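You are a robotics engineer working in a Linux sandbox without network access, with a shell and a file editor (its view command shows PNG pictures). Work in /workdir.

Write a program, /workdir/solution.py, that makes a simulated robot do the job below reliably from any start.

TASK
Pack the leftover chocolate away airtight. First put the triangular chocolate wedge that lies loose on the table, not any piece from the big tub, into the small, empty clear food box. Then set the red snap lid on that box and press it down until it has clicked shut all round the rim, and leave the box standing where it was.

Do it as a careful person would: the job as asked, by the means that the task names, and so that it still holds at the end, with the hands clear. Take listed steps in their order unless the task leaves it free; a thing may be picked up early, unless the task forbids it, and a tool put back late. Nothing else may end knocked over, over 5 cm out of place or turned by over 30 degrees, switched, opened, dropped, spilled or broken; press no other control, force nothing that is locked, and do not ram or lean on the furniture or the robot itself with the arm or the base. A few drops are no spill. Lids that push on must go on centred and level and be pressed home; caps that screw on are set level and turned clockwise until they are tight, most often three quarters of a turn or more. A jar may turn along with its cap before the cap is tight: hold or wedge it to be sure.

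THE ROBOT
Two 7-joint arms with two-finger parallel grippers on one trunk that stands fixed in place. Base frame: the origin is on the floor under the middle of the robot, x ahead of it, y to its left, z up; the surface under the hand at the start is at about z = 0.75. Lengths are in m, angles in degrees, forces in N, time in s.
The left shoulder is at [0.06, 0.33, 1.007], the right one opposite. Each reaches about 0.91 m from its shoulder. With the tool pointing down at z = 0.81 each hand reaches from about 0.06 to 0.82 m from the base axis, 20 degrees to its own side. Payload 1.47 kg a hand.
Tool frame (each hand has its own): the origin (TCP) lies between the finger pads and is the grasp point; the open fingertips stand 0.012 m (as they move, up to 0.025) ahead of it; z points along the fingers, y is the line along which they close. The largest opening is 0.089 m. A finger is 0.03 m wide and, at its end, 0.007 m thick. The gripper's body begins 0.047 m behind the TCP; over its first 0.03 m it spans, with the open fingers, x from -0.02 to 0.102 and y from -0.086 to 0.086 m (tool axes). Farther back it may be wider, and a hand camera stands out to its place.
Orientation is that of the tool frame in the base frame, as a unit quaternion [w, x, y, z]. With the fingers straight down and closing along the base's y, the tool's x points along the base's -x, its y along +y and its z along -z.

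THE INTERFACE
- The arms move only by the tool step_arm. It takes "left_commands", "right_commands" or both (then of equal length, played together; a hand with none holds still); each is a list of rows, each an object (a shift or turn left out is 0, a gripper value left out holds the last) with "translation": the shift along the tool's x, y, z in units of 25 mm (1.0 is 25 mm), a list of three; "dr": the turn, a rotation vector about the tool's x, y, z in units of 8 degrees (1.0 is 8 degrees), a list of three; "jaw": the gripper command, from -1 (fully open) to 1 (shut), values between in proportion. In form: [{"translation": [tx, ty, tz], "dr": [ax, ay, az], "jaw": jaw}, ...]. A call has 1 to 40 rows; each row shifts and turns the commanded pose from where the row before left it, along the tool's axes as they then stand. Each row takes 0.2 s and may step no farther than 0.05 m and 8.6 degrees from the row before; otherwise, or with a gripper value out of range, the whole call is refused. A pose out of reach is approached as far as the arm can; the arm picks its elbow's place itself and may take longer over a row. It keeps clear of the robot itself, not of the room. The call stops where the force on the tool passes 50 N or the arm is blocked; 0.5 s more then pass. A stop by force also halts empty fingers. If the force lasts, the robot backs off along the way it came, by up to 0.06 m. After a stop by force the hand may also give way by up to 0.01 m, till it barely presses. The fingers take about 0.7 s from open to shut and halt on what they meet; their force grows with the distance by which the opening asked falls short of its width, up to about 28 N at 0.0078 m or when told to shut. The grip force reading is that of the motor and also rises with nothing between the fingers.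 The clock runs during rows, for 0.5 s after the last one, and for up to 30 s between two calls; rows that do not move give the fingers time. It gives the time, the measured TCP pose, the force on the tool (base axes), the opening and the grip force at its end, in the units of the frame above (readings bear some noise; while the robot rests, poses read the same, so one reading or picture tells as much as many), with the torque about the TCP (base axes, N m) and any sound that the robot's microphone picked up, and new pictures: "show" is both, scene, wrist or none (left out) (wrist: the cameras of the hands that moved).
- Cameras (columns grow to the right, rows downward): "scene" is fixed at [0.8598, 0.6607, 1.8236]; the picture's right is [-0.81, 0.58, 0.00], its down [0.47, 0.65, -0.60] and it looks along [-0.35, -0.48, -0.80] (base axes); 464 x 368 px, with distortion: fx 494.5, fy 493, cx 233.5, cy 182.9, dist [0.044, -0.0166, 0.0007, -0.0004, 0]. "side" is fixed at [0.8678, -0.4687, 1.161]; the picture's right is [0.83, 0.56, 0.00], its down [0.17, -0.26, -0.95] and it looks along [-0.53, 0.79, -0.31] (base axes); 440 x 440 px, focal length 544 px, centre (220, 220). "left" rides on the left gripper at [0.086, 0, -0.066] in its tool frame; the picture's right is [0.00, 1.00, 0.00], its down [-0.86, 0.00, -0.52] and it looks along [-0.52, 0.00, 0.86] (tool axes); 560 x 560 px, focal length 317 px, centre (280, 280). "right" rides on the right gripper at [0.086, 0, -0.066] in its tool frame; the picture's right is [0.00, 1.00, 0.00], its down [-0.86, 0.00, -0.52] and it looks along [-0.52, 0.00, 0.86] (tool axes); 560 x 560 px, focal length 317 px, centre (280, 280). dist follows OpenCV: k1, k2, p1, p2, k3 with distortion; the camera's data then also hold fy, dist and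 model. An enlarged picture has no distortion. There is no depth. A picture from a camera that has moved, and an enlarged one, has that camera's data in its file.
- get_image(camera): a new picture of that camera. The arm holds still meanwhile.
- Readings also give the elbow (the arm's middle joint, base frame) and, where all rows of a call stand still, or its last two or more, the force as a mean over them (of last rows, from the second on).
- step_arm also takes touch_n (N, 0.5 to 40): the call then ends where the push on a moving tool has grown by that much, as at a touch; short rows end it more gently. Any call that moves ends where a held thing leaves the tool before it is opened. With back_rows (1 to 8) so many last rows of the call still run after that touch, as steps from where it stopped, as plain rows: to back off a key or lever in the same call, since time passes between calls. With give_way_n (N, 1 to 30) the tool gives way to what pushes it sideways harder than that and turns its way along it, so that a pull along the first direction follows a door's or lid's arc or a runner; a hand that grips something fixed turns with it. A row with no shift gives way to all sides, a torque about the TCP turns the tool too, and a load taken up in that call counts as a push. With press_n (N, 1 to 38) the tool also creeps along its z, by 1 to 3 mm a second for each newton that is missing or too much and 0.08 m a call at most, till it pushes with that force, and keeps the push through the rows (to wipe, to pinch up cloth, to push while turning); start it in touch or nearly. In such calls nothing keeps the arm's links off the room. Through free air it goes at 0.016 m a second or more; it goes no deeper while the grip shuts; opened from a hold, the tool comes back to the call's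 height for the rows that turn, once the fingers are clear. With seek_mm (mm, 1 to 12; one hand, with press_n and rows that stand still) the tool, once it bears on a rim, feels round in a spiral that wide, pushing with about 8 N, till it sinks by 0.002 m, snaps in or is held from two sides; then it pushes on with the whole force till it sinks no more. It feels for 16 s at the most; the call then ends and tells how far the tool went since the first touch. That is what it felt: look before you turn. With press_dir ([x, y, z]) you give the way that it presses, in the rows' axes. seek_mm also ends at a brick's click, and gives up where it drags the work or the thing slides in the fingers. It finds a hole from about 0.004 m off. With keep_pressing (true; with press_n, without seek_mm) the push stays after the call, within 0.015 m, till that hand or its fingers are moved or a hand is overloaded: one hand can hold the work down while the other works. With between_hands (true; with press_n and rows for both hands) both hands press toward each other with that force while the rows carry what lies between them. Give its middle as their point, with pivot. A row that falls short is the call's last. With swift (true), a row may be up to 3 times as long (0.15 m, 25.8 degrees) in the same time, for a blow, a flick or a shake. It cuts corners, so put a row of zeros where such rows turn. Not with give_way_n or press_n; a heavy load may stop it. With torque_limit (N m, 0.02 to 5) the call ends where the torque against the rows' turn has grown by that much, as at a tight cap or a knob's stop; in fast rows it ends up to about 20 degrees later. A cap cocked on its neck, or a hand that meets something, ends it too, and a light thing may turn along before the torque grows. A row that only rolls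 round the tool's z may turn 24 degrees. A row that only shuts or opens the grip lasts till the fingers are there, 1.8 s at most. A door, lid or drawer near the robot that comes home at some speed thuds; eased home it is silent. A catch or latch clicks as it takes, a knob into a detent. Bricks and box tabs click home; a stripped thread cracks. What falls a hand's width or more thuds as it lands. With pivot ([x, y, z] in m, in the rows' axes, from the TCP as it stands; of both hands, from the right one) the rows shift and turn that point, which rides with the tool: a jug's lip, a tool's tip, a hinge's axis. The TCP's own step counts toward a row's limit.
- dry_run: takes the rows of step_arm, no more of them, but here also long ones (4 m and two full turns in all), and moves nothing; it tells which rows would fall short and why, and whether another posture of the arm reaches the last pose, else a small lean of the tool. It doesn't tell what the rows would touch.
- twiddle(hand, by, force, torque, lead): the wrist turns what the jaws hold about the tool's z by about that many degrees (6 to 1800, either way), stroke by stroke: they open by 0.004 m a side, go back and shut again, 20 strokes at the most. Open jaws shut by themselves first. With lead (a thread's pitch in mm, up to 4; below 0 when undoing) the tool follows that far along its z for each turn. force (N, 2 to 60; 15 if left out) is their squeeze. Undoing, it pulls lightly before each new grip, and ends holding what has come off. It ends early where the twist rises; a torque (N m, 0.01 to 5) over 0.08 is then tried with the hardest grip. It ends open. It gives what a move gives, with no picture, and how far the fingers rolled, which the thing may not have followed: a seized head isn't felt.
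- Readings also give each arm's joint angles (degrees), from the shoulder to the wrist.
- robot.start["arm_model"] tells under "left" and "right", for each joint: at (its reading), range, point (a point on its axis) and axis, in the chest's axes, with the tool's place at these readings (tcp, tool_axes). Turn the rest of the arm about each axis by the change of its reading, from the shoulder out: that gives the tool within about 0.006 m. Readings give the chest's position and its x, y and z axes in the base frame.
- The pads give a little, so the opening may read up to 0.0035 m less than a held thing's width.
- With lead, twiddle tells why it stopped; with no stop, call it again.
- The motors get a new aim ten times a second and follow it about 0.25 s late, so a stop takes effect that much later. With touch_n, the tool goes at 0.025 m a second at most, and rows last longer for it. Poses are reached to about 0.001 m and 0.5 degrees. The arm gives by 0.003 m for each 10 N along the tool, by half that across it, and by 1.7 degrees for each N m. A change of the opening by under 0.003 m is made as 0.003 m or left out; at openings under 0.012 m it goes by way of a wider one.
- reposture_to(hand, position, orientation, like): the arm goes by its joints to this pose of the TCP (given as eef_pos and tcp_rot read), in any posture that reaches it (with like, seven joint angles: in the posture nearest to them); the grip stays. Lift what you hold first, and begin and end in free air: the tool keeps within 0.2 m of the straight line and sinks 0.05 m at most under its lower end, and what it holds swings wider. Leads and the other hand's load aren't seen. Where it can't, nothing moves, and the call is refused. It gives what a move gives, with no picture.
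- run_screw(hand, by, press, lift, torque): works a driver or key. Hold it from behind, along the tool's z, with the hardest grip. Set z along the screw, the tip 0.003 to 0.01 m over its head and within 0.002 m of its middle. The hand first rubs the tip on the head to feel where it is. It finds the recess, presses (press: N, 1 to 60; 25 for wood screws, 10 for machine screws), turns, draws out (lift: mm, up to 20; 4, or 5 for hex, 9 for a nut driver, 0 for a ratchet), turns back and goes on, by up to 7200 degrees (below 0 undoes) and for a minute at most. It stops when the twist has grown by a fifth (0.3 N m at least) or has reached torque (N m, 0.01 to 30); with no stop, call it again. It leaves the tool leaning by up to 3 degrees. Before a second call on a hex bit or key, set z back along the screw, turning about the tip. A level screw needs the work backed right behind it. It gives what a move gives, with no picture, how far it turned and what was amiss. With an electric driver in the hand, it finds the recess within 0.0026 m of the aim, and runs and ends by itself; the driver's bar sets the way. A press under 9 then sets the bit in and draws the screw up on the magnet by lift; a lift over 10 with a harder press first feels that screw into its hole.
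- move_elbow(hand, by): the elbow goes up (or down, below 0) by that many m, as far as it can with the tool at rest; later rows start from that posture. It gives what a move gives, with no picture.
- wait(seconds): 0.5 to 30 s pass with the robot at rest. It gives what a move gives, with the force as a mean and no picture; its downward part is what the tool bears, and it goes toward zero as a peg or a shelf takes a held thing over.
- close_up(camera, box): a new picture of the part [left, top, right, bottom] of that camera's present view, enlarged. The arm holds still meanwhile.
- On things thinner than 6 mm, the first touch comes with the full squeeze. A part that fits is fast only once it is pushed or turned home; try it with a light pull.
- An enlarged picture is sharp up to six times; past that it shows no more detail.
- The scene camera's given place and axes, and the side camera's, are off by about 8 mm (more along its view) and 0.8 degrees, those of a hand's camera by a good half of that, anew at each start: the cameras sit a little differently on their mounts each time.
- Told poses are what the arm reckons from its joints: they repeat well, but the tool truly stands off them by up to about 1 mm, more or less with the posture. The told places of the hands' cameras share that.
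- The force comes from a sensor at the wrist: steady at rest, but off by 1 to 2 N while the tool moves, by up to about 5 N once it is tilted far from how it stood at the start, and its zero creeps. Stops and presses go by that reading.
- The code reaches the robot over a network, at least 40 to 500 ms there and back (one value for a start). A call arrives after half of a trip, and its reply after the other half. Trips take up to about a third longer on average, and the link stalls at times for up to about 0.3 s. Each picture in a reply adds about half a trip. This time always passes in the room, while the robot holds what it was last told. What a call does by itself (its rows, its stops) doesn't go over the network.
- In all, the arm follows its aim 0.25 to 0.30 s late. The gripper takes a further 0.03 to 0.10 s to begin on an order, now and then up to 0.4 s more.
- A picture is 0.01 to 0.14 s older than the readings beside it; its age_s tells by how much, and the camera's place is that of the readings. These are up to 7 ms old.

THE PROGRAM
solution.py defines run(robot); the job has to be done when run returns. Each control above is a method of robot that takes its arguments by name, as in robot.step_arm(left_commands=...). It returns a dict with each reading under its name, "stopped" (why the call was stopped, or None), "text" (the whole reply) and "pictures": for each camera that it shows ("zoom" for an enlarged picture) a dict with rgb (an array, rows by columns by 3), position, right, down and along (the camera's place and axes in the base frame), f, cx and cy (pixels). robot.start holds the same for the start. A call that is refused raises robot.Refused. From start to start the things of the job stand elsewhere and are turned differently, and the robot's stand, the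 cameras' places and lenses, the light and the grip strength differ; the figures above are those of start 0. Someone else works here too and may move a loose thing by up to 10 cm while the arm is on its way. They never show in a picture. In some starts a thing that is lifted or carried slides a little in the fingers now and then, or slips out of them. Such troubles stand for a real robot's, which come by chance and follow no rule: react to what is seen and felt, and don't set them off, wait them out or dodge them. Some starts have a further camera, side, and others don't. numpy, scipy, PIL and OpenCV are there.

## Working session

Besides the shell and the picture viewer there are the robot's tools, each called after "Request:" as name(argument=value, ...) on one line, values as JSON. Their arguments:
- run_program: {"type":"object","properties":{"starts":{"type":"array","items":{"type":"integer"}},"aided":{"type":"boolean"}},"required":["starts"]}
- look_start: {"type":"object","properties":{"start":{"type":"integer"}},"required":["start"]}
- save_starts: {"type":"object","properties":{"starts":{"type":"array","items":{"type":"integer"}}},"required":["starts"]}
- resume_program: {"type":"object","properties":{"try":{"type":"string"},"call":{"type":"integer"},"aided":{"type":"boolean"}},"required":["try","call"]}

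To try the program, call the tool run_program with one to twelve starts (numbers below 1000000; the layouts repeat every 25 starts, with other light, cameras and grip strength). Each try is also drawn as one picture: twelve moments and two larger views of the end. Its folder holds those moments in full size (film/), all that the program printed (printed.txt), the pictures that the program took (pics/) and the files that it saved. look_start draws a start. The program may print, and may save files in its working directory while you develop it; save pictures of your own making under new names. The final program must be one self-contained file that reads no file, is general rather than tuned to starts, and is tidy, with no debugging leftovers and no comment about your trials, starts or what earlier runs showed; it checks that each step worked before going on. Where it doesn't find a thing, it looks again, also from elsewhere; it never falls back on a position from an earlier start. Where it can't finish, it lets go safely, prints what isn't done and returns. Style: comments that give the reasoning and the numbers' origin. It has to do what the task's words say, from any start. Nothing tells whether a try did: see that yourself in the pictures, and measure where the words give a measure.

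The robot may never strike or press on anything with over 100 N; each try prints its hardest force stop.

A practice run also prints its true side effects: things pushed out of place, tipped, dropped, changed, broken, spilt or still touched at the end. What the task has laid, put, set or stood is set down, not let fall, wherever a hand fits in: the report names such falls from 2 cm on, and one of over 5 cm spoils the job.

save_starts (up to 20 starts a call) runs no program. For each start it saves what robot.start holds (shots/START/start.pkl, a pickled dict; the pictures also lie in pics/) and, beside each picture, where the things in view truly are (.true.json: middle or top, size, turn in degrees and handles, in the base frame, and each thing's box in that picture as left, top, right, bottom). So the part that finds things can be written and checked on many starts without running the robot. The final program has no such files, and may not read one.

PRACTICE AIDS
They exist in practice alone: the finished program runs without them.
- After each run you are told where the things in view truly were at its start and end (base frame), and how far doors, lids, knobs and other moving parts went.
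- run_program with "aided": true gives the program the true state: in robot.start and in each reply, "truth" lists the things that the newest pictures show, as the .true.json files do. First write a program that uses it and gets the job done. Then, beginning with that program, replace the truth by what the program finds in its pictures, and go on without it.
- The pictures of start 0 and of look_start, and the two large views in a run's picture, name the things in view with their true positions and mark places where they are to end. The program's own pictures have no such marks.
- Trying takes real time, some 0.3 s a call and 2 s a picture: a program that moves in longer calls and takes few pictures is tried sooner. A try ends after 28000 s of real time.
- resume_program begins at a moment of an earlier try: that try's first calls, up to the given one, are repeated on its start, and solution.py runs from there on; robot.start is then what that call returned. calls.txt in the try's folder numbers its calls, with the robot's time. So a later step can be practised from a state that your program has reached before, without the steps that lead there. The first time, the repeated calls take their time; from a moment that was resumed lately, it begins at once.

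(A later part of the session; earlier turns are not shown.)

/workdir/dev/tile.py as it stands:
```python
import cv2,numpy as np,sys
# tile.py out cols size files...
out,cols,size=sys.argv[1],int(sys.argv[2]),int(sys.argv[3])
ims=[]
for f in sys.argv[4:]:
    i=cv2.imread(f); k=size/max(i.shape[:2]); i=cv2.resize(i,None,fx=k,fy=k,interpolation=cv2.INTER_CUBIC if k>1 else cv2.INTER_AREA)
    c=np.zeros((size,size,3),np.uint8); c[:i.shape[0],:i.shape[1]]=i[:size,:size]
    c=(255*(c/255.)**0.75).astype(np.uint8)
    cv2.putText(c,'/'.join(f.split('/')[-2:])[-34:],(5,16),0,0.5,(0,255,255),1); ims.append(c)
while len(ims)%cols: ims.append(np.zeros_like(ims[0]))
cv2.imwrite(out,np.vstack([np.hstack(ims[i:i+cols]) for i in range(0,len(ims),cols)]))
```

```bash
cd /workdir; cat src/5_job.py; cat dev/debug.py
```

```text
# ----------------------------------------------------------------------------------------- the job

ATTEMPTS = 30   # steps in all; the job takes three if nothing goes wrong
PATIENCE = 4    # so often in a row may the same thing go wrong, slips aside
ROAM = 0.13     # someone may move a thing by 0.1 m, and a dropped thing slides a little
# Points of the table to look down on: (hand, x, y, spin).  The first two see all that the hands reach,
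# the others see it again from elsewhere.
STATIONS = ((0, 0.58, 0.33, 180), (1, 0.58, -0.12, 180), (1, 0.62, 0.08, 150), (0, 0.62, 0.12, 210),
            (0, 0.55, 0.55, 150), (1, 0.5, -0.35, 210), (0, 0.45, 0.2, 120), (1, 0.42, 0.0, 240))


def top_of(thing, place):
    return carried(place, [0, 0, thing.top])


def lies_at(lid, height, tolerance):
    """Whether the lid lies level with its foot at this height."""
    return np.abs(carried(lid, rounded_loop(*LID_SIZE, 0))[:, 2] - height).max() < tolerance


def seated(lid):
    """Whether the lid is down round the rim: with its skirt on the rim it would lie 9 mm higher."""
    return lies_at(lid, TABLE + SEATED, 0.004)


class Job:
    def __init__(self, robot):
        self.robot, self.hands = robot, [Hand(robot, side) for side in ("left", "right")]
        self.hand = self.hands[0]
        self.places = {}       # where each thing was last seen
        self.sources = {}      # where each thing lay on the table when it was taken
        self.failures = []     # tool poses at which a grip failed
        self.dropped = set()   # things that have slipped out of the fingers
        self.unsure = False    # whether the lid may have moved in a setback
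        self.forces = [18, 28, 38]   # to press the lid with, in turn; push fits take up to 30 N
        self.packed = self.shut = False

    def use(self, hand):
        """One hand works at a time."""
        for other in self.hands:
            if other is not hand:
                other.park()
        self.hand = hand

    # ---- finding things

    def view_of(self, target, distance, spin=180, lean=0, radius=0.0):
        """A picture of the target, or None if the working hand cannot look at it so."""
        pose = self.hand.viewpoint(target, distance, spin, lean)
        if pose is None:
            return None
        self.hand.travel(pose)
        return self.hand.look(target if radius else None, radius)

    def survey(self, *things):
        """Look over the table till all these things have a known place."""
        for index, x, y, spin in STATIONS:
            missing = [thing for thing in things if thing not in self.places]
            if not missing:
                return
            self.use(self.hands[index])
            view = self.view_of(np.array([x, y, TABLE]), 0.45, spin)
            for thing in missing if view else []:
                sighting = locate(view, thing, (x, y), 0.3, fallen=thing in self.dropped)
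                # A thing that is partly hidden or cut off may be fitted the wrong way round.
                if sighting and sighting.seen > 0.85:
                    self.places[thing] = sighting.pose
        for thing in things:
            if thing not in self.places:
                raise Setback(f"the {thing.name} is nowhere to be seen")

    def inspect(self, thing):
        """Look at the thing from close by, and follow it if it has been moved."""
        for distance, spin in ((0.28, 180), (0.33, 150), (0.33, 210)):
            target = top_of(thing, self.places[thing])
            view = self.view_of(target, distance, spin)
            sighting = view and locate(view, thing, target, ROAM, fallen=thing in self.dropped)
            if sighting:
                self.places[thing] = sighting.pose
                if sighting.seen > 0.85:
                    return view, sighting
        del self.places[thing]
        raise Setback(f"the {thing.name} is not where it was seen")

    def confirm(self, view, thing, tolerance):
        """Refine the thing's place in a close picture; it must still be where it was."""
        sighting = fit([view], thing, self.places[thing], thing.freedom)
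        moved = norm(carried(sighting.pose, thing.parts[0]) - carried(self.places[thing], thing.parts[0]), axis=1).max()
        if not convincing(sighting, 0.3) or moved > tolerance:
            raise Setback(f"the {thing.name} has moved")
        self.places[thing] = sighting.pose

    def calibrate(self, thing):
        """Find the working camera's true place: only with that do views from three sides agree."""
        eye = self.hand.eye
        view, sighting = self.inspect(thing)
        views = [view]
        for spin, lean in ((110, 20), (250, 20)):
            eye.mount = sighting.mount
            view = self.view_of(top_of(thing, sighting.pose), 0.24, spin, lean, 0.115)
            if view:
                views.append(view)
                sighting = fit(views, thing, sighting.pose, thing.freedom, 0.011)
                if not convincing(sighting):
                    break
        if len(views) < 2 or not convincing(sighting):
            eye.mount = np.eye(4)
            raise Setback(f"the views of the {thing.name} do not agree")
        eye.mount, eye.doubt, self.places[thing] = sighting.mount, CALIBRATED, sighting.pose

    # ---- taking and leaving

    def plan(self, thing, hands):
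        return (plan_move(hands, thing, self.places, self.failures)
                or plan_relay(hands, self.hands, thing, self.places, self.failures))

    def take(self, thing):
        """Take the thing in the hand that suits best.  Returns the plan for it."""
        self.survey(BOX, LID, thing)
        # A lid that has fallen on the box hides it.
        hidden = LID in self.sources and not lies_at(self.places[LID], TABLE, 0.012)
        plan = self.plan(thing, self.hands)
        if not plan:
            self.places = {BOX: self.places[BOX]} if hidden else {}
            raise Setback(f"no hand can bring the {thing.name} to the box")
        hand = plan.hand
        self.use(hand)
        if hand.eye.doubt is MOUNTED:
            self.calibrate(LID if hidden else BOX)
        self.inspect(thing)
        plan = self.plan(thing, [hand])
        if not plan:
            raise Setback(f"the {thing.name} is out of the {hand.side} hand's reach")
        grip = plan.grip
        hand.grip(grip.opening)
        hand.travel(self.places[thing] @ grip.pose @ shift(z=-HOVER))
        self.confirm(hand.look(), thing, 0.008)

        tool = self.places[thing] @ grip.pose
        self.failures.append(tool)
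        if thing is WEDGE:
            hand.feel(tool)
        elif not hand.feel(tool @ shift(z=-0.007), 0.004):
            # A lid that leans on the box gives way before the touch is felt.
            hand.feel(tool @ shift(z=0.0015 if hidden else 0.003), 0.001)
        # On the lid, a finger that missed the panel stands 3.7 mm higher, on the border.
        if (inv(hand.pose) @ tool)[2, 3] > (0.008 if thing is WEDGE else 0.0025):
            raise Setback(f"the fingers did not get down round the {thing.name}")
        if thing is LID:
            # A finger that still bore on the panel would tip the lid over its tabs in closing.
            hand.move(hand.pose @ shift(z=-0.001))
        self.confirm(hand.look(), thing, 0.006)
        # Shut in one go, the fingers would flick the light lid's shallow border out from between them.
        hand.grip(*np.linspace(grip.opening, grip.width + 0.001, 5)[1:], 0)
        if abs(hand.opening - grip.width) > (0.008 if thing is WEDGE else 0.004):
            hand.grip(grip.opening)
            raise Setback(f"the grip on the {thing.name} is wrong")
        if not hidden:
            self.sources[thing] = self.places[thing]
        hand.load = Load(thing, grip.settle @ inv(hand.pose) @ self.places[thing], hand.opening)
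        self.failures.pop()
        return plan

    def carry(self, tool):
        self.hand.move(tool, via=route(self.hand, tool, self.places))

    def look_past_load(self):
        """A picture that tells how the load now sits in the fingers, with the load masked out."""
        hand = self.hand
        view, (thing, held, width) = hand.look(), hand.load
        for reach in (0.005, 0.012):
            sighting = fit([view], thing, hand.pose @ held, FREE, reach)
            if convincing(sighting, 0.3):
                hand.load = Load(thing, inv(hand.pose) @ sighting.pose, width)
                view.hide(thing.parts, sighting.pose, 0.002)
                return view
        raise Setback(f"the {thing.name} has shifted too far in the fingers")

    def aim(self, spot):
        """Carry the load up to the box and see both in one picture.  Returns where the load is to go."""
        hand, thing = self.hand, self.hand.load.thing
        for _ in range(4):
            held = hand.load.pose
            tool = lifted(thing, spot) @ inv(held) if thing is WEDGE else standoff(hand, spot, held)
            if tool is None:
                break
            self.carry(tool)
            view = self.look_past_load()
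            sighting = fit([view], BOX, self.places[BOX], STANDING)
            if not convincing(sighting, 0.2):
                sighting = locate(view, BOX, self.places[BOX][:2, 3], ROAM, seen=0.25)
            if not sighting:
                break
            moved, self.places[BOX] = apart(sighting.pose, self.places[BOX]), sighting.pose
            _, held, width = hand.load
            found = best_spot(hand, thing, hand.pose, held, spots(thing, sighting.pose, hand.pose, held, width))
            if not found:
                break
            spot = found[0]
            if moved < 0.008:
                return spot
        del self.places[BOX]
        raise Setback("the box is no longer in sight or in reach")

    def let_go(self):
        """Open the fingers just enough, and draw them out upward.

        The arm is sprung by up to 2 mm after a touch; with that left in it, the opening fingers would
        drag the light things along."""
        hand, (thing, held, width) = self.hand, self.hand.load
        self.places[thing] = hand.pose @ held
        hand.move(shift(z=0.002) @ hand.pose)
        hand.load = None
        hand.grip(width + SPARE)
        hand.move(shift(z=0.01) @ hand.pose, 0.003)
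        hand.rise()

    def set_down(self, place):
        """Lay the load on the table."""
        hand, (thing, held, _) = self.hand, self.hand.load
        self.carry(lifted(thing, place) @ inv(held))
        hand.feel(shift(z=-0.006) @ place @ inv(held), 0.004)
        self.let_go()

    # ---- the three steps

    def pack_wedge(self):
        if WEDGE in self.sources and self.check_wedge():
            return
        plan = self.take(WEDGE)
        if plan.relay:
            return self.set_down(plan.spot)
        hand, spot = self.hand, plan.spot
        for _ in range(3):
            spot = self.aim(spot)
            held = hand.load.pose
            hand.move(lifted(WEDGE, spot) @ inv(held))
            hand.feel(shift(z=-0.005) @ spot @ inv(held))
            # It meets the floor early if it has slid down the pads, by 0.019 at the most; stopped
            # higher than that, it has met the rim.
            if (hand.pose @ held)[2, 3] - spot[2, 3] < 0.019:
                return self.let_go()
        raise Setback("the wedge does not go into the box")

    def check_wedge(self):
        """Look whether the wedge lies in the box."""
        self.survey(BOX)
        view, box = self.inspect(BOX)
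        sighting = locate(view, WEDGE, box.pose[:2, 3], 0.07, TABLE + BOX_FLOOR, fallen=True)
        self.packed = bool(sighting) and all(np.abs((inv(box.pose) @ sighting.pose)[:2, 3]) < BOX_ROOM[0])
        return self.packed

    def lay_lid(self):
        plan = self.take(LID)
        if plan.relay:
            return self.set_down(plan.spot)
        hand, spot = self.hand, plan.spot
        for each in self.hands:
            each.clicked = False
        for _ in range(5):
            spot = self.aim(spot)
            self.hook_on(spot)
            self.look_past_load()
            if seated(hand.pose @ hand.load.pose):
                self.let_go()
                return self.inspect(LID)
        raise Setback("the lid does not go onto the box")

    def hook_on(self, spot):
        """Lay the lid on as one does by hand: hook the pinched side over the rim, pull it home, which
        squares the light box up with it, then let the far side down.  This allows for 2 mm of error."""
        hand, held = self.hand, self.hand.load.pose
        side = np.sign(inv(held)[1, 3])
        hinge = shift(0, side * RIM_SIZE[1], SKIRT_FOOT)

        def tool(outward, height, roll):
            return spot @ shift(0, side * outward, height) @ hinge @ turn(x=-side * roll) @ inv(hinge) @ inv(held)

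        # Seated, the skirt overlaps the rim by 9 mm; 6 mm higher it hooks by 3 mm.
        hand.move(tool(0.002, HIGH - TABLE - SEATED, 7))
        for pose in (tool(0.002, 0.012, 7), tool(0.002, 0.006, 7), tool(-0.0012, 0.006, 7), tool(-0.001, 0.005, 0),
                     tool(-0.0006, -0.002, 0)):
            if hand.feel(pose, 0.002 if pose[2, 3] < hand.pose[2, 3] - 0.015 else 0.0012, 1):
                break

    def press_lid(self):
        """Press the middle of the panel with the shut fingers, then each end, where the tabs are.

        The lid is shut if it has clicked since it was laid on and still lies down all round the rim."""
        for along, share in ((0, 1), (0.045, 0.8), (-0.045, 0.8)):
            self.press(along, share * self.forces[0])
        self.inspect(LID)
        self.shut = any(hand.clicked for hand in self.hands) and seated(self.places[LID])
        if not self.shut:
            self.forces.pop(0)

    def press(self, along, force):
        point = carried(self.places[LID], [along, 0, PANEL])
        for back, hand in itertools.product((0, 12, 24), sorted(self.hands, key=lambda hand: hand is not self.hand)):
            tool = (shift(*point) @ turn(z=hand.arm.azimuth(point)) @ turn(y=-back) @ turn(z=180) @ DOWN
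                    @ shift(z=-fingertip(0)))
            if hand.arm.reaches(at_height(tool, CLEAR), tool):
                break
        else:
            raise Setback("no hand reaches the lid")
        self.use(hand)
        hand.grip(0)
        hand.travel(at_height(tool, CLEAR))
        self.confirm(hand.look(), LID, 0.015)
        if hand.feel(shift(z=0.006) @ tool, 0.004) or not hand.feel(shift(z=-0.005) @ tool, 0.001):
            raise Setback("the lid is not under the fingers")
        hand.play([STILL] * 8, press_n=force, press_dir=(-tool[2, :3]).tolist())
        hand.play([row(tool, shift(z=0.005) @ tool)] * 5)

    # ---- the whole

    def get_clear(self):
        """Lay what is still held back where it came from, and rise."""
        if self.hand.load:
            self.set_down(self.sources[self.hand.load.thing])
        self.hand.rise()

    def step(self):
        """Do whatever comes next."""
        self.get_clear()
        if not self.packed:
            return self.pack_wedge()
        if self.unsure:
            self.unsure = False
            self.inspect(LID)
        self.survey(LID)
        return self.press_lid() if seated(self.places[LID]) else self.lay_lid()

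    def attempt(self, action):
        """Tells what went wrong in the action, if anything did."""
        try:
            action()
        except (Setback, self.robot.Refused) as setback:
            print(f"Setback: {setback}.")
            if isinstance(setback, Slip):
                self.dropped.add(setback.thing)
                self.places[setback.thing] = at_height(setback.pose, TABLE)
            self.unsure = self.packed and LID in self.places
            return setback
        return None

    def work(self):
        troubles = []
        for _ in range(ATTEMPTS):
            setback = self.attempt(self.step)
            troubles = troubles + [str(setback)] if setback and not isinstance(setback, Slip) else []
            if self.shut or not self.forces or (troubles and troubles.count(troubles[-1]) == PATIENCE):
                break
        for action in (self.get_clear, self.hand.park):
            any(self.attempt(action) is None for _ in range(3))


def run(robot):
    job = Job(robot)
    job.work()
    if job.shut:
        print("Done: the wedge is in the box and the lid has clicked shut.")
    elif job.packed:
        print("Not done: the wedge is in the box, but the lid is not snapped shut on it.")
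    else:
        print("Not done: the wedge is not in the box, and the lid is not on it.")


# ======================================================================= development only
import pickle, sys, traceback
_D = dict(truth={}, n=0, t=0, depth=0, verbose=VERBOSE)
_NAME = {BOX: 'food box', LID: 'lid', WEDGE: 'chocolate wedge'}
_log = open('log.txt', 'w')
def _say(*a, loud=False):
    print(*a, file=_log, flush=True)
    if loud or _D['verbose']: print(*a)
def _see(reply):
    tr = reply.get('truth') or []
    for t in (tr if isinstance(tr, list) else tr.get('things', [])):
        if t['name'] not in _NAME.values(): continue
        old = _D['truth'].get(t['name'])
        if old and norm(np.subtract(old['centre'], t['centre'])) > 0.012 and t['name'] not in _D.get('held', ()) and not (t['centre'][2] > old['centre'][2] + 0.05):
            _say(f"   TRUTH t={_D['t']} {t['name']} {old['centre']} {old['yaw']} -> {t['centre']} {t['yaw']} tilt {t['tilt']}", loud=t['name'] != _D.get('slipped'))
        _D['truth'][t['name']] = t
    if tr and not any(h.opening < 0.07 and h.pose[2, 3] < 0.83 for h in _D.get('hands', ())): _D['held'] = set()
    for h in _D.get('hands', ()):
        if h.load: _D.setdefault('held', set()).add(_NAME[h.load.thing])
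    _D['t'] = reply.get('t', _D['t']); _D['reply'] = reply
    if reply.get('heard'): _say(f"   heard t={_D['t']} {reply['heard']}", loud='snap' not in str(reply['heard']))
    return reply
class _Spy:
    def __init__(self, robot): self.r = robot; self.start = _see(robot.start); self.Refused = robot.Refused
    def __getattr__(self, name): return lambda **k: _see(getattr(self.r, name)(**k))
_init = Job.__init__
def init(self, robot):
    _init(self, robot); _D['hands'] = self.hands
Job.__init__ = init
_look = Hand.look
def look(self, *a):
    v = _look(self, *a); _D['n'] += 1; v.n = _D['n']
    pic = list(_D['reply']['pictures'].values())[0]
    pickle.dump(dict(pic=pic, tool=self.pose, opening=self.opening, mount=self.eye.mount, doubt=self.eye.doubt, gain=self.eye.gain,
                     truth=dict(_D['truth']), load=self.load and (self.load.thing.name, self.load.pose)), open(f'v{v.n:02d}.pkl', 'wb'))
    return v
Hand.look = look
def _err(thing, s):
    o = f"{thing.name} seen {s.seen:.2f} sup {s.support:.2f} col {s.colour:.2f} at {np.round(s.pose[:3, 3], 4)} yaw {bearing(s.pose[:3, 0]):.1f} tilt {slant(s.pose):.1f}"
    t = _D['truth'].get(_NAME[thing])
    if t:
        c = carried(s.pose, {BOX: [0, 0, 0.0305], LID: [0, 0, 0.0183], WEDGE: [0.0073, 0.003, 0.0113]}[thing])
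        o += f" err {np.round(1000 * (c - t['centre']), 1)} {(bearing(s.pose[:3, 0]) - t['yaw'] + 90) % 180 - 90:.1f} truetilt {t['tilt']}"
    return o
def _draw(view, thing, s):
    f = f'o{view.n:02d}.png'
    im = getattr(view, 'im', None)
    if im is None:
        im = view.im = (255 * (np.clip(view.rgb, 0, 255)[..., ::-1] / 255) ** 0.8).astype(np.uint8).copy(); im[view.free == 0] //= 2
    if s:
        rel = inv(view.told @ s.mount) @ s.pose
        for q in view.pixels(carried(rel, outline(thing.parts, lambda p: view.pixels(carried(rel, p)), 0.003)[0])):
            cv2.circle(im, tuple(np.round(q).astype(int).tolist()), 1, (0, 255, 0) if convincing(s, 0.25) else (255, 0, 255), -1)
    cv2.imwrite(f.replace('png', 'jpg'), im)
_fit, _locate = fit, locate
def fit(views, thing, *a, **k):
    s = _fit(views, thing, *a, **k)
    if not _D['depth']:
        _say(f" v{views[-1].n} {sys._getframe(1).f_code.co_name[:9]}", _err(thing, s), f"mount {np.round(1000 * s.mount[:3, 3], 1)} {np.round(turn_of(s.mount), 2)}" if len(views) > 1 else '')
        _draw(views[-1], thing, s)
    return s
def locate(view, thing, *a, **k):
    _D['depth'] += 1
    s = _locate(view, thing, *a, **k)
    _D['depth'] -= 1
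    _say(f" v{view.n} locate", _err(thing, s) if s else thing.name + ' NONE'); _draw(view, thing, s)
    return s
_feel = Hand.feel
def feel(self, goal, *a, **k):
    r = _feel(self, goal, *a, **k)
    _say(f"  feel {r} t={_D['t']} z {self.pose[2, 3]:.4f} short {1000 * (self.pose[2, 3] - goal[2, 3]):.1f} F {_D['reply'][self.side + '_wrist_force']} w {self.opening}")
    return r
Hand.feel = feel
_Setback_init = Setback.__init__
def _si(self, *a):
    _Setback_init(self, *a); _say(f"  SETBACK t={_D['t']} v{_D['n']}", *a, loud='slipped' not in a[0] or not _D['truth'])
Setback.__init__ = _si
for _name in ('take', 'let_go', 'press', 'set_down'):
    def _wrap(f, name):
        def g(self, *a, **k):
            _say(f"{name} t={_D['t']} {self.hand.side}", *[getattr(x, 'name', x) for x in a if not isinstance(x, np.ndarray)]); return f(self, *a, **k)
        return g
    setattr(Job, _name, _wrap(getattr(Job, _name), _name))
_run = run
def run(robot):
    global print
    _p = print
    print = lambda *a, **k: None if str(a[0]).startswith('Setback') else _p(*a, **k)
    try: _run(_Spy(robot))
    except Exception: _p(traceback.format_exc()[-600:])
    _say(f"end t={_D['t']} pictures {_D['n']}", *[f"{n[-3:]} {t['centre']} {t['yaw']}" for n, t in _D['truth'].items() if n == 'lid'], loud=True)
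_play = Hand.play
def play(self, rows, **k):
    cmd = getattr(self, '_cmd', None); before = self.pose
    if cmd is None: cmd = self.pose
    for r in rows: cmd = cmd @ shift(*np.multiply(r.get('translation', [0, 0, 0]), 0.025)) @ turn(*np.multiply(r.get('dr', [0, 0, 0]), 8))
    self._cmd = None
    r = _play(self, rows, **k)
    if not r and 'press_n' not in k: self._cmd = cmd
    _say(f"     mv {len(rows)} d {np.round(1000 * (self.pose - before)[:3, 3], 1)} off {np.round(1000 * (self.pose - cmd)[:3, 3], 1)} {np.round(turn_of(self.pose @ inv(cmd)), 2)} {'STOP' if r else ''} at {np.round(self.pose[:3, 3], 4)} w {self.opening} t {_D['t']}") if not _D['verbose'] else 0
    return r
Hand.play = play
_unwind = Hand.unwind
def unwind(self):
    _unwind(self); self._cmd = self.home
Hand.unwind = unwind
_play2 = Hand.play
def play(self, rows, **k):
    rng = _D.setdefault('rng', np.random.default_rng(int(abs(self.pose).sum() * 1e6)))
    if self.load and SABOTAGE[self.load.thing.name] > 0 and not k and len(rows) > 3:
        level = sum(norm(r["translation"][:2]) for r in rows) > 1
        if level and rng.random() < 0.6:
            SABOTAGE[self.load.thing.name] -= 1
            cut = int(np.clip(len(rows) - 2 - rng.integers(0, 9), 1, len(rows) - 2))
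            rows = [dict(r) for r in rows[:cut + 2]]
            rows[cut]['jaw'] = 1 - 2 * (self.opening + 0.012) / 0.089
            _say(f"  sabotage at row {cut}")
            rows += [STILL, STILL, {'jaw': 1}]
    return _play2(self, rows, **k)
Hand.play = play
_inspect = Job.inspect
def inspect(self, thing):
    n = _D.get('slips', 0) != _D.get('told', 0)
    try: return _inspect(self, thing)
    finally:
        if n:
            _D['told'] = _D['slips']; b = _D['truth'].get('food box'); t = _D['truth'].get(_D['slipped'])
            if b and t:
                rel = turn(z=-b['yaw'])[:3, :3] @ np.subtract(t['centre'], b['centre'])
                _say(f"   FELL rel {np.round(rel[:2], 3)} z {t['centre'][2]} yaw {(t['yaw'] - b['yaw'] + 90) % 180 - 90:.0f} tilt {t['tilt']} box {b['centre'][:2]} {b['yaw']}", loud=True)
Job.inspect = inspect
_slip = Slip.__init__
def slip(self, thing, pose):
    _D['slips'] = _D.get('slips', 0) + 1; _D['slipped'] = _NAME[thing]; _slip(self, thing, pose)
Slip.__init__ = slip
```

```bash
cd /workdir; cat dev/ld.py; cat dev/tp.py | head -40; ls runs/039_start2; grep -v "^     mv" runs/039_start2/log.txt | tail -40
```

```text
import sys,glob,pickle,time,json
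exec(''.join(open(f).read() for f in sorted(glob.glob('/workdir/src/[1-5]_*.py'))))
np.set_printoptions(precision=4,suppress=True)
def load(f):
    d=pickle.load(open(f,'rb')); eye=Eye(); eye.mount,eye.gain=d['mount'],d['gain']; eye.doubt=MOUNTED if d['doubt'][0]>0.001 else CALIBRATED
    return View(eye,d['pic'],d['tool'],d['opening']),d
def show(v): return (255*(np.clip(v.rgb,0,255)[...,::-1]/255)**0.6).astype(np.uint8).copy()
def draw(view,thing,pose,im,col=(0,255,0),mount=None):
    rel=inv(view.camera if mount is None else view.told@mount)@pose
    P,N=outline(thing.parts,lambda part:view.pixels(carried(rel,part)),0.003)
    for q in view.pixels(carried(rel,P)): cv2.circle(im,tuple(np.round(q).astype(int).tolist()),1,col,-1)
import sys,glob,pickle,time,json
exec(''.join(open(f).read() for f in sorted(glob.glob('src/[1-4]_*.py'))))
class R: pass
def layout(s):
    T={}
    for f in glob.glob(f'shots/{s}/pics/*.true.json'):
        for t in json.load(open(f))['things']: T[t['name']]=t
    P={th:shift(*T[n]['centre'][:2],TABLE)@turn(z=T[n]['yaw']) for th,n in ((BOX,'food box'),(LID,'lid'),(WEDGE,'chocolate wedge'))}
    P[WEDGE]=P[WEDGE]@shift(-0.0073,-0.003)
    r=R(); r.start=pickle.load(open(f'shots/{s}/start.pkl','rb'))
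    return [Hand(r,'left'),Hand(r,'right')],P
if __name__=='__main__':
  for s in range(25):
    H,P=layout(s); o=f'{s:2d}'
    for th in (WEDGE,LID):
        t0=time.time(); p=plan_move(H,th,P,[]) or plan_relay(H,H,th,P,[])
        if not p: o+=' | NONE'; continue
        a=p.hand.arm; t=P[th]@p.grip.pose; e=p.spot@p.grip.pose
        o+=f' | {p.hand.side[0]} w{p.grip.width:.3f} c{p.grip.cost:.1f} yaw {a.attitude(t)[3]:4.0f}->{a.attitude(e)[3]:4.0f} j4 {a.posture(t)[3]:3.0f} {a.posture(e)[3]:3.0f} j7 {a.posture(t)[6]:4.0f} {a.posture(e)[6]:4.0f} {"RELAY" if p.relay else ""} {time.time()-t0:.1f}s'
        if th is WEDGE: o+=f' gap {1000*wedge_spot(P[BOX],t,inv(p.grip.pose),p.grip.width,bearing(e[:3,1])-bearing(P[BOX][:3,0]))[1]:.1f}'
    print(o,flush=True)
calls.txt
film
film.png
log.txt
o01.jpg
o02.jpg
o03.jpg
o04.jpg
o05.jpg
o06.jpg
o07.jpg
o08.jpg
o09.jpg
o10.jpg
o11.jpg
o12.jpg
o13.jpg
o14.jpg
o15.jpg
o16.jpg
o17.jpg
o18.jpg
o19.jpg
o20.jpg
o21.jpg
o22.jpg
o23.jpg
pics
printed.txt
solution.py
v01.pkl
v02.pkl
v03.pkl
v04.pkl
v05.pkl
v06.pkl
v07.pkl
v08.pkl
v09.pkl
v10.pkl
v11.pkl
v12.pkl
v13.pkl
v14.pkl
v15.pkl
v16.pkl
v17.pkl
v18.pkl
v19.pkl
v20.pkl
v21.pkl
v22.pkl
v23.pkl
 v6 locate wedge seen 1.00 sup 1.00 col 0.79 at [0.5748 0.1004 0.75  ] yaw 140.7 tilt 0.0 err [-0.8 -0.3  0.3] 0.7 truetilt 0
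  feel False t=47.8 z 0.8204 short 0.1 F [-0.4, -0.1, 0.0] w 0.0781
 v7 confirm wedge seen 1.00 sup 1.00 col 0.94 at [0.5748 0.1002 0.75  ] yaw 140.8 tilt 0.0 err [-0.7 -0.5  0.3] 0.8 truetilt 0 
  feel False t=53.5 z 0.7744 short -0.9 F [-0.3, 0.3, -0.1] w 0.0781
 v8 confirm wedge seen 1.00 sup 0.73 col 0.71 at [0.5749 0.1003 0.75  ] yaw 140.5 tilt 0.0 err [-0.7 -0.4  0.3] 0.5 truetilt 0 
 v9 look_past wedge seen 0.61 sup 1.00 col 0.98 at [0.6946 0.0563 0.8236] yaw -166.8 tilt 1.3 err [-0.7 -2.  -0.9] 0.2 truetilt 0 
 v9 aim box seen 0.66 sup 0.97 col 0.97 at [0.6988 0.0481 0.75  ] yaw 117.7 tilt 0.0 err [-0.2 -0.9  0.5] -0.3 truetilt 0 
  feel True t=75.2 z 0.7788 short 3.4 F [-0.8, 0.0, 0.9] w 0.0576
let_go t=75.2 left
 v10 locate box seen 1.00 sup 0.95 col 1.00 at [0.6984 0.0485 0.75  ] yaw 117.6 tilt 0.0 err [-0.6 -0.5  0.5] -0.4 truetilt 0
 v10 locate wedge seen 1.00 sup 0.99 col 0.80 at [0.6973 0.0586 0.754 ] yaw -167.3 tilt 0.0 err [-0.2 -1.   0.3] 0.7 truetilt 0
take t=85.4 left lid
 v11 locate box seen 1.00 sup 0.99 col 1.00 at [0.698  0.0477 0.75  ] yaw 117.5 tilt 0.0 err [-1.  -1.3  0.5] -0.5 truetilt 0
 v12 calibrate box seen 1.00 sup 0.93 col 1.00 at [0.699  0.0479 0.75  ] yaw 117.7 tilt 0.0 err [-0.  -1.1  0.5] -0.3 truetilt 0 mount [ 0.5 -0.2  3.6] [ 0.21  0.15 -0.14]
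 v13 calibrate box seen 1.00 sup 0.93 col 1.00 at [0.6991 0.0483 0.75  ] yaw 117.9 tilt 0.0 err [ 0.1 -0.7  0.5] -0.1 truetilt 0 mount [-0.1 -0.5  3.6] [ 0.15  0.22 -0.37]
 v14 locate lid seen 1.00 sup 1.00 col 1.00 at [ 0.6865 -0.2005  0.7506] yaw 90.2 tilt 0.4 err [-0.5 -0.6  0.9] 0.2 truetilt 0
  feel False t=116.5 z 0.8444 short 0.5 F [-0.2, 0.2, 0.1] w 0.0276
 v15 confirm lid seen 0.89 sup 0.96 col 1.00 at [ 0.6873 -0.2001  0.75  ] yaw 90.2 tilt 0.4 err [ 0.4 -0.2  0.3] 0.2 truetilt 0 
  feel False t=119.6 z 0.8056 short -0.2 F [-0.2, 0.5, 0.2] w 0.0276
  feel True t=123.9 z 0.7979 short 2.1 F [-0.3, 0.0, 1.1] w 0.0276
 v16 confirm lid seen 0.73 sup 0.95 col 1.00 at [ 0.6876 -0.1998  0.7495] yaw 90.2 tilt 0.4 err [ 0.6  0.1 -0.2] 0.2 truetilt 0 
   TRUTH t=128.3 lid [0.688, -0.199, 0.768] -89.0 -> [0.743, -0.095, 0.798] -47.0 tilt 21
  SETBACK t=132.5 v16 the lid slipped out of the fingers
 v17 locate lid seen 1.00 sup 1.00 col 1.00 at [ 0.7375 -0.0907  0.7806] yaw 133.5 tilt 21.1 err [-0.9 -0.5 -0.3] 0.5 truetilt 21
   FELL rel [-0.148  0.029] z 0.798 yaw 15 tilt 21 box [0.699, 0.049] 118.0
take t=137.6 right lid
  SETBACK t=137.6 v17 no hand can bring the lid to the box
 v18 locate lid NONE
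 v19 locate lid seen 1.00 sup 0.99 col 0.98 at [ 0.7375 -0.0899  0.781 ] yaw 133.5 tilt 21.2 err [-0.9  0.3  0. ] 0.5 truetilt 21
take t=151.3 right lid
  SETBACK t=151.3 v19 no hand can bring the lid to the box
 v20 locate lid NONE
 v21 locate lid seen 1.00 sup 0.99 col 0.98 at [ 0.7376 -0.0902  0.7814] yaw 133.6 tilt 21.3 err [-0.8  0.   0.4] 0.6 truetilt 21
take t=164.7 right lid
  SETBACK t=164.7 v21 no hand can bring the lid to the box
 v22 locate lid NONE
 v23 locate lid seen 1.00 sup 0.99 col 0.98 at [ 0.7378 -0.0902  0.7811] yaw 133.6 tilt 21.2 err [-0.6  0.   0.2] 0.6 truetilt 21
take t=177.8 right lid
  SETBACK t=177.8 v23 no hand can bring the lid to the box
end t=182.0 pictures 23 lid [0.743, -0.095, 0.798] -47.0
```

```bash
cd /workdir; grep -v "^     mv" runs/039_start3/log.txt | grep -v "feel" | cut -c1-170 | sed -n 15,120p
```

```text
let_go t=72.5 left
 v10 locate box seen 1.00 sup 0.90 col 1.00 at [ 0.7078 -0.0566  0.75  ] yaw 97.7 tilt 0.0 err [ 0.8 -0.6  0.5] -0.3 truetilt 0
 v10 locate wedge seen 1.00 sup 0.99 col 0.79 at [ 0.7106 -0.0464  0.754 ] yaw 172.7 tilt 0.0 err [ 0.9 -0.5  0.3] -0.3 truetilt 0
take t=81.2 left lid
 v11 locate box seen 1.00 sup 0.94 col 1.00 at [ 0.7021 -0.0542  0.75  ] yaw 98.6 tilt 0.0 err [-4.9  1.8  0.5] 0.6 truetilt 0
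 v12 calibrate box seen 1.00 sup 0.90 col 1.00 at [ 0.7052 -0.0549  0.75  ] yaw 98.5 tilt 0.0 err [-1.8  1.1  0.5] 0.5 truetilt 0 mount [ 0.8 -0.9 -3.9] [ 0.4  -0.02  0.1
 v13 calibrate box seen 1.00 sup 0.90 col 1.00 at [ 0.7051 -0.055   0.75  ] yaw 98.4 tilt 0.0 err [-1.9  1.   0.5] 0.4 truetilt 0 mount [ 0.9 -1.1 -3.9] [ 0.36 -0.03  0.2
 v14 locate lid seen 1.00 sup 1.00 col 1.00 at [ 0.5425 -0.1988  0.751 ] yaw 90.2 tilt 0.5 err [-1.6  1.1  1.3] 0.2 truetilt 0
 v15 confirm lid seen 0.89 sup 0.90 col 0.99 at [ 0.5426 -0.1989  0.7496] yaw 90.1 tilt 0.8 err [-1.5  1.3 -0.1] 0.1 truetilt 0 
 v16 confirm lid seen 0.76 sup 0.93 col 0.99 at [ 0.5426 -0.1991  0.7494] yaw 90.3 tilt 0.4 err [-1.4  1.  -0.3] 0.3 truetilt 0 
  SETBACK t=123.4 v16 the lid slipped out of the fingers
 v17 locate lid seen 0.85 sup 1.00 col 1.00 at [ 0.5374 -0.1952  0.7507] yaw 89.6 tilt 0.6 err [-1.4  1.6  1. ] 0.6 truetilt 0
   FELL rel [ 0.116 -0.186] z 0.768 yaw -9 tilt 0 box [0.707, -0.056] -82.0
take t=129.5 right lid
 v18 locate lid seen 1.00 sup 1.00 col 1.00 at [ 0.5372 -0.1954  0.7509] yaw 89.6 tilt 0.4 err [-1.8  1.5  1.2] 0.6 truetilt 0
 v19 confirm lid seen 0.89 sup 0.86 col 0.99 at [ 0.5373 -0.1952  0.7496] yaw 89.7 tilt 0.7 err [-1.8  2.  -0.1] 0.7 truetilt 0 
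 v20 confirm lid seen 0.76 sup 0.95 col 0.99 at [ 0.5373 -0.1949  0.749 ] yaw 89.7 tilt 0.5 err [-1.8  2.2 -0.7] 0.7 truetilt 0 
   TRUTH t=151.8 lid [0.539, -0.196, 0.768] -90.0 -> [0.622, -0.157, 0.768] -76.0 tilt 0
  SETBACK t=154.4 v20 the lid slipped out of the fingers
 v21 locate lid seen 1.00 sup 1.00 col 1.00 at [ 0.6207 -0.156   0.7504] yaw 104.5 tilt 0.4 err [-1.4  0.9  0.7] 0.5 truetilt 0
   FELL rel [ 0.088 -0.098] z 0.768 yaw 6 tilt 0 box [0.707, -0.056] -82.0
take t=159.5 right lid
 v22 locate lid seen 1.00 sup 1.00 col 1.00 at [ 0.6207 -0.1562  0.7506] yaw 104.5 tilt 0.2 err [-1.3  0.7  0.9] 0.5 truetilt 0
 v23 confirm lid seen 0.89 sup 0.88 col 0.99 at [ 0.6207 -0.1559  0.7497] yaw 104.5 tilt 0.6 err [-1.4  1.3 -0. ] 0.5 truetilt 0 
 v24 confirm lid seen 0.75 sup 0.87 col 0.98 at [ 0.6211 -0.1539  0.7488] yaw 104.4 tilt 0.6 err [-2.1  2.2 -0.9] 0.4 truetilt 0 
   TRUTH t=180.1 lid [0.622, -0.157, 0.768] -76.0 -> [0.647, -0.127, 0.788] -51.0 tilt 40
  SETBACK t=182.3 v24 the lid slipped out of the fingers
 v25 locate lid seen 0.96 sup 0.99 col 1.00 at [ 0.6542 -0.1179  0.7741] yaw 129.1 tilt 40.3 err [-2.   1.7  0. ] 0.1 truetilt 40
   FELL rel [ 0.062 -0.069] z 0.788 yaw 31 tilt 40 box [0.707, -0.056] -82.0
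take t=187.5 right lid
 v26 locate lid seen 1.00 sup 0.99 col 1.00 at [ 0.6542 -0.1179  0.7739] yaw 129.1 tilt 40.4 err [-2.   1.7 -0.1] 0.1 truetilt 40
 v27 confirm lid seen 0.91 sup 1.00 col 1.00 at [ 0.6536 -0.1184  0.7733] yaw 128.7 tilt 40.3 err [-2.7  1.3 -0.7] -0.3 truetilt 40 
 v28 confirm lid seen 0.58 sup 1.00 col 1.00 at [ 0.6539 -0.1182  0.773 ] yaw 128.5 tilt 40.0 err [-2.3  1.6 -1. ] -0.5 truetilt 40 
   TRUTH t=205.1 lid [0.645, -0.128, 0.788] -51.0 -> [0.649, -0.081, 0.793] -76.0 tilt 51
  SETBACK t=207.0 v28 the lid slipped out of the fingers
 v29 locate lid seen 1.00 sup 1.00 col 0.97 at [ 0.6615 -0.0764  0.7814] yaw 103.9 tilt 51.4 err [-1.4  1.2 -0.2] -0.1 truetilt 51
   FELL rel [ 0.017 -0.061] z 0.793 yaw 6 tilt 51 box [0.707, -0.056] -82.0
take t=210.1 right lid
 v30 locate lid seen 1.00 sup 1.00 col 0.98 at [ 0.6618 -0.0765  0.7819] yaw 103.9 tilt 51.5 err [-1.1  1.1  0.3] -0.1 truetilt 51
 v31 confirm lid seen 0.87 sup 0.99 col 1.00 at [ 0.6619 -0.0765  0.7811] yaw 103.9 tilt 50.5 err [-0.8  1.2 -0.3] -0.1 truetilt 51 
 v32 confirm lid seen 0.77 sup 1.00 col 0.99 at [ 0.6623 -0.0763  0.7813] yaw 103.9 tilt 51.1 err [-0.6  1.3 -0.2] -0.1 truetilt 51 
 v33 look_past lid seen 0.62 sup 0.91 col 0.92 at [ 0.739  -0.0507  0.8245] yaw -81.8 tilt 9.3 err [-1.9  1.8 -1.4] 0.2 truetilt 10 
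 v33 aim box seen 0.35 sup 0.50 col 0.50 at [ 0.7097 -0.0591  0.75  ] yaw 97.3 tilt 0.0 err [-1.3 -4.1  0.5] 2.3 truetilt 0 
 v33 locate box NONE
  SETBACK t=238.8 v33 the box is no longer in sight or in reach
set_down t=238.8 right
let_go t=251.5 right
 v34 locate lid seen 1.00 sup 1.00 col 1.00 at [ 0.6249 -0.1485  0.7508] yaw 104.3 tilt 0.2 err [-2.   0.5  1.1] 0.3 truetilt 0
take t=261.0 right lid
 v35 locate box NONE
 v36 locate box seen 1.00 sup 1.00 col 0.98 at [ 0.7124 -0.0528  0.75  ] yaw 96.5 tilt 0.0 err [-1.6  1.2  0.5] 0.5 truetilt 0
 v37 locate lid seen 1.00 sup 1.00 col 1.00 at [ 0.6248 -0.1483  0.7506] yaw 104.3 tilt 0.3 err [-2.1  0.7  0.9] 0.3 truetilt 0
 v38 confirm lid seen 0.90 sup 0.99 col 1.00 at [ 0.6248 -0.148   0.7498] yaw 104.3 tilt 0.4 err [-2.   0.9  0.1] 0.3 truetilt 0 
 v39 confirm lid seen 0.76 sup 0.99 col 1.00 at [ 0.6251 -0.1471  0.7492] yaw 104.2 tilt 0.3 err [-1.8  0.9 -0.5] 0.2 truetilt 0 
   TRUTH t=294.6 lid [0.627, -0.148, 0.768] -76.0 -> [0.609, -0.162, 0.768] -79.0 tilt 0
  SETBACK t=296.1 v39 the lid slipped out of the fingers
 v40 locate lid seen 0.94 sup 1.00 col 1.00 at [ 0.6075 -0.1609  0.7505] yaw 101.1 tilt 0.6 err [-1.3  1.1  0.8] 0.1 truetilt 0
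   FELL rel [ 0.096 -0.116] z 0.768 yaw 5 tilt 0 box [0.714, -0.054] -84.0
take t=300.9 right lid
 v41 locate lid seen 1.00 sup 1.00 col 1.00 at [ 0.6073 -0.1609  0.7504] yaw 101.1 tilt 0.3 err [-1.6  1.1  0.7] 0.1 truetilt 0
 v42 confirm lid seen 0.89 sup 0.99 col 1.00 at [ 0.6076 -0.161   0.7499] yaw 101.1 tilt 0.3 err [-1.3  1.   0.2] 0.1 truetilt 0 
 v43 confirm lid seen 0.77 sup 0.99 col 1.00 at [ 0.6078 -0.1605  0.7495] yaw 101.0 tilt 0.3 err [-1.1  0.5 -0.2] -0.0 truetilt 0 
   TRUTH t=321.3 lid [0.61, -0.161, 0.768] -79.0 -> [0.659, -0.139, 0.788] -62.0 tilt 40
  SETBACK t=324.5 v43 the lid slipped out of the fingers
 v44 locate lid seen 1.00 sup 0.95 col 1.00 at [ 0.6677 -0.1314  0.7739] yaw 118.7 tilt 40.4 err [-1.7  2.  -0.2] 0.7 truetilt 40
   FELL rel [ 0.079 -0.064] z 0.788 yaw 22 tilt 40 box [0.714, -0.054] -84.0
take t=329.0 right lid
 v45 locate lid seen 1.00 sup 0.99 col 1.00 at [ 0.6677 -0.1314  0.774 ] yaw 118.7 tilt 40.4 err [-1.7  2.  -0.1] 0.7 truetilt 40
 v46 confirm lid seen 0.87 sup 0.94 col 0.98 at [ 0.6678 -0.1319  0.7729] yaw 118.4 tilt 40.0 err [-1.6  1.6 -1.1] 0.4 truetilt 40 
 v47 confirm lid seen 0.77 sup 0.96 col 0.98 at [ 0.6683 -0.1308  0.7727] yaw 118.5 tilt 40.1 err [-2.1  1.6 -1.3] -0.5 truetilt 40 
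 v48 look_past lid seen 0.60 sup 0.93 col 0.98 at [ 0.7468 -0.0499  0.8303] yaw -83.7 tilt 9.8 err [-1.3  0.8 -0.7] 0.3 truetilt 10 
 v48 aim box seen 0.32 sup 1.00 col 1.00 at [ 0.7119 -0.053   0.75  ] yaw 96.5 tilt 0.0 err [-2.1  1.   0.5] 0.5 truetilt 0 
 v49 look_past lid seen 0.60 sup 0.94 col 0.99 at [ 0.7129 -0.0522  0.7915] yaw -83.5 tilt 0.1 err [-1.1  0.8 -1.2] 0.5 truetilt 0 
let_go t=370.2 right
 v50 locate lid seen 1.00 sup 1.00 col 1.00 at [ 0.7125 -0.052   0.7926] yaw 96.7 tilt 0.2 err [-1.5  0.9 -0.1] 0.7 truetilt 0
press t=379.2 right 0 18
 v51 confirm lid seen 0.88 sup 0.97 col 1.00 at [ 0.7123 -0.0519  0.792 ] yaw 96.6 tilt 0.9 err [-2.   1.  -0.7] 0.6 truetilt 0 
   heard t=392.8 snap
press t=394.5 right 0.045 14.4
 v52 confirm lid seen 0.86 sup 0.97 col 1.00 at [ 0.713  -0.0516  0.791 ] yaw 96.5 tilt 0.7 err [-2.2  1.3  0.3] 0.5 truetilt 0 
press t=408.1 right -0.045 14.4
 v53 confirm lid seen 0.80 sup 0.97 col 1.00 at [ 0.7127 -0.0514  0.791 ] yaw 97.2 tilt 0.7 err [-2.6  1.7  0.3] 0.2 truetilt 0 
 v54 locate lid seen 1.00 sup 1.00 col 1.00 at [ 0.7134 -0.0515  0.7913] yaw 96.9 tilt 0.4 err [-2.5  1.5  0.6] -0.1 truetilt 0
end t=430.2 pictures 54 lid [0.716, -0.053, 0.809] 97.0
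```

```bash
cd /workdir; python dev/tile.py view/a.png 4 380 runs/039_start2/o17.jpg runs/039_start2/o19.jpg runs/039_start3/o33.jpg runs/039_start3/o35.jpg runs/039_start3/o48.jpg runs/039_start3/o29.jpg runs/039_start3/o32.jpg runs/039_start3/o36.jpg
```

```text
(no output)
```

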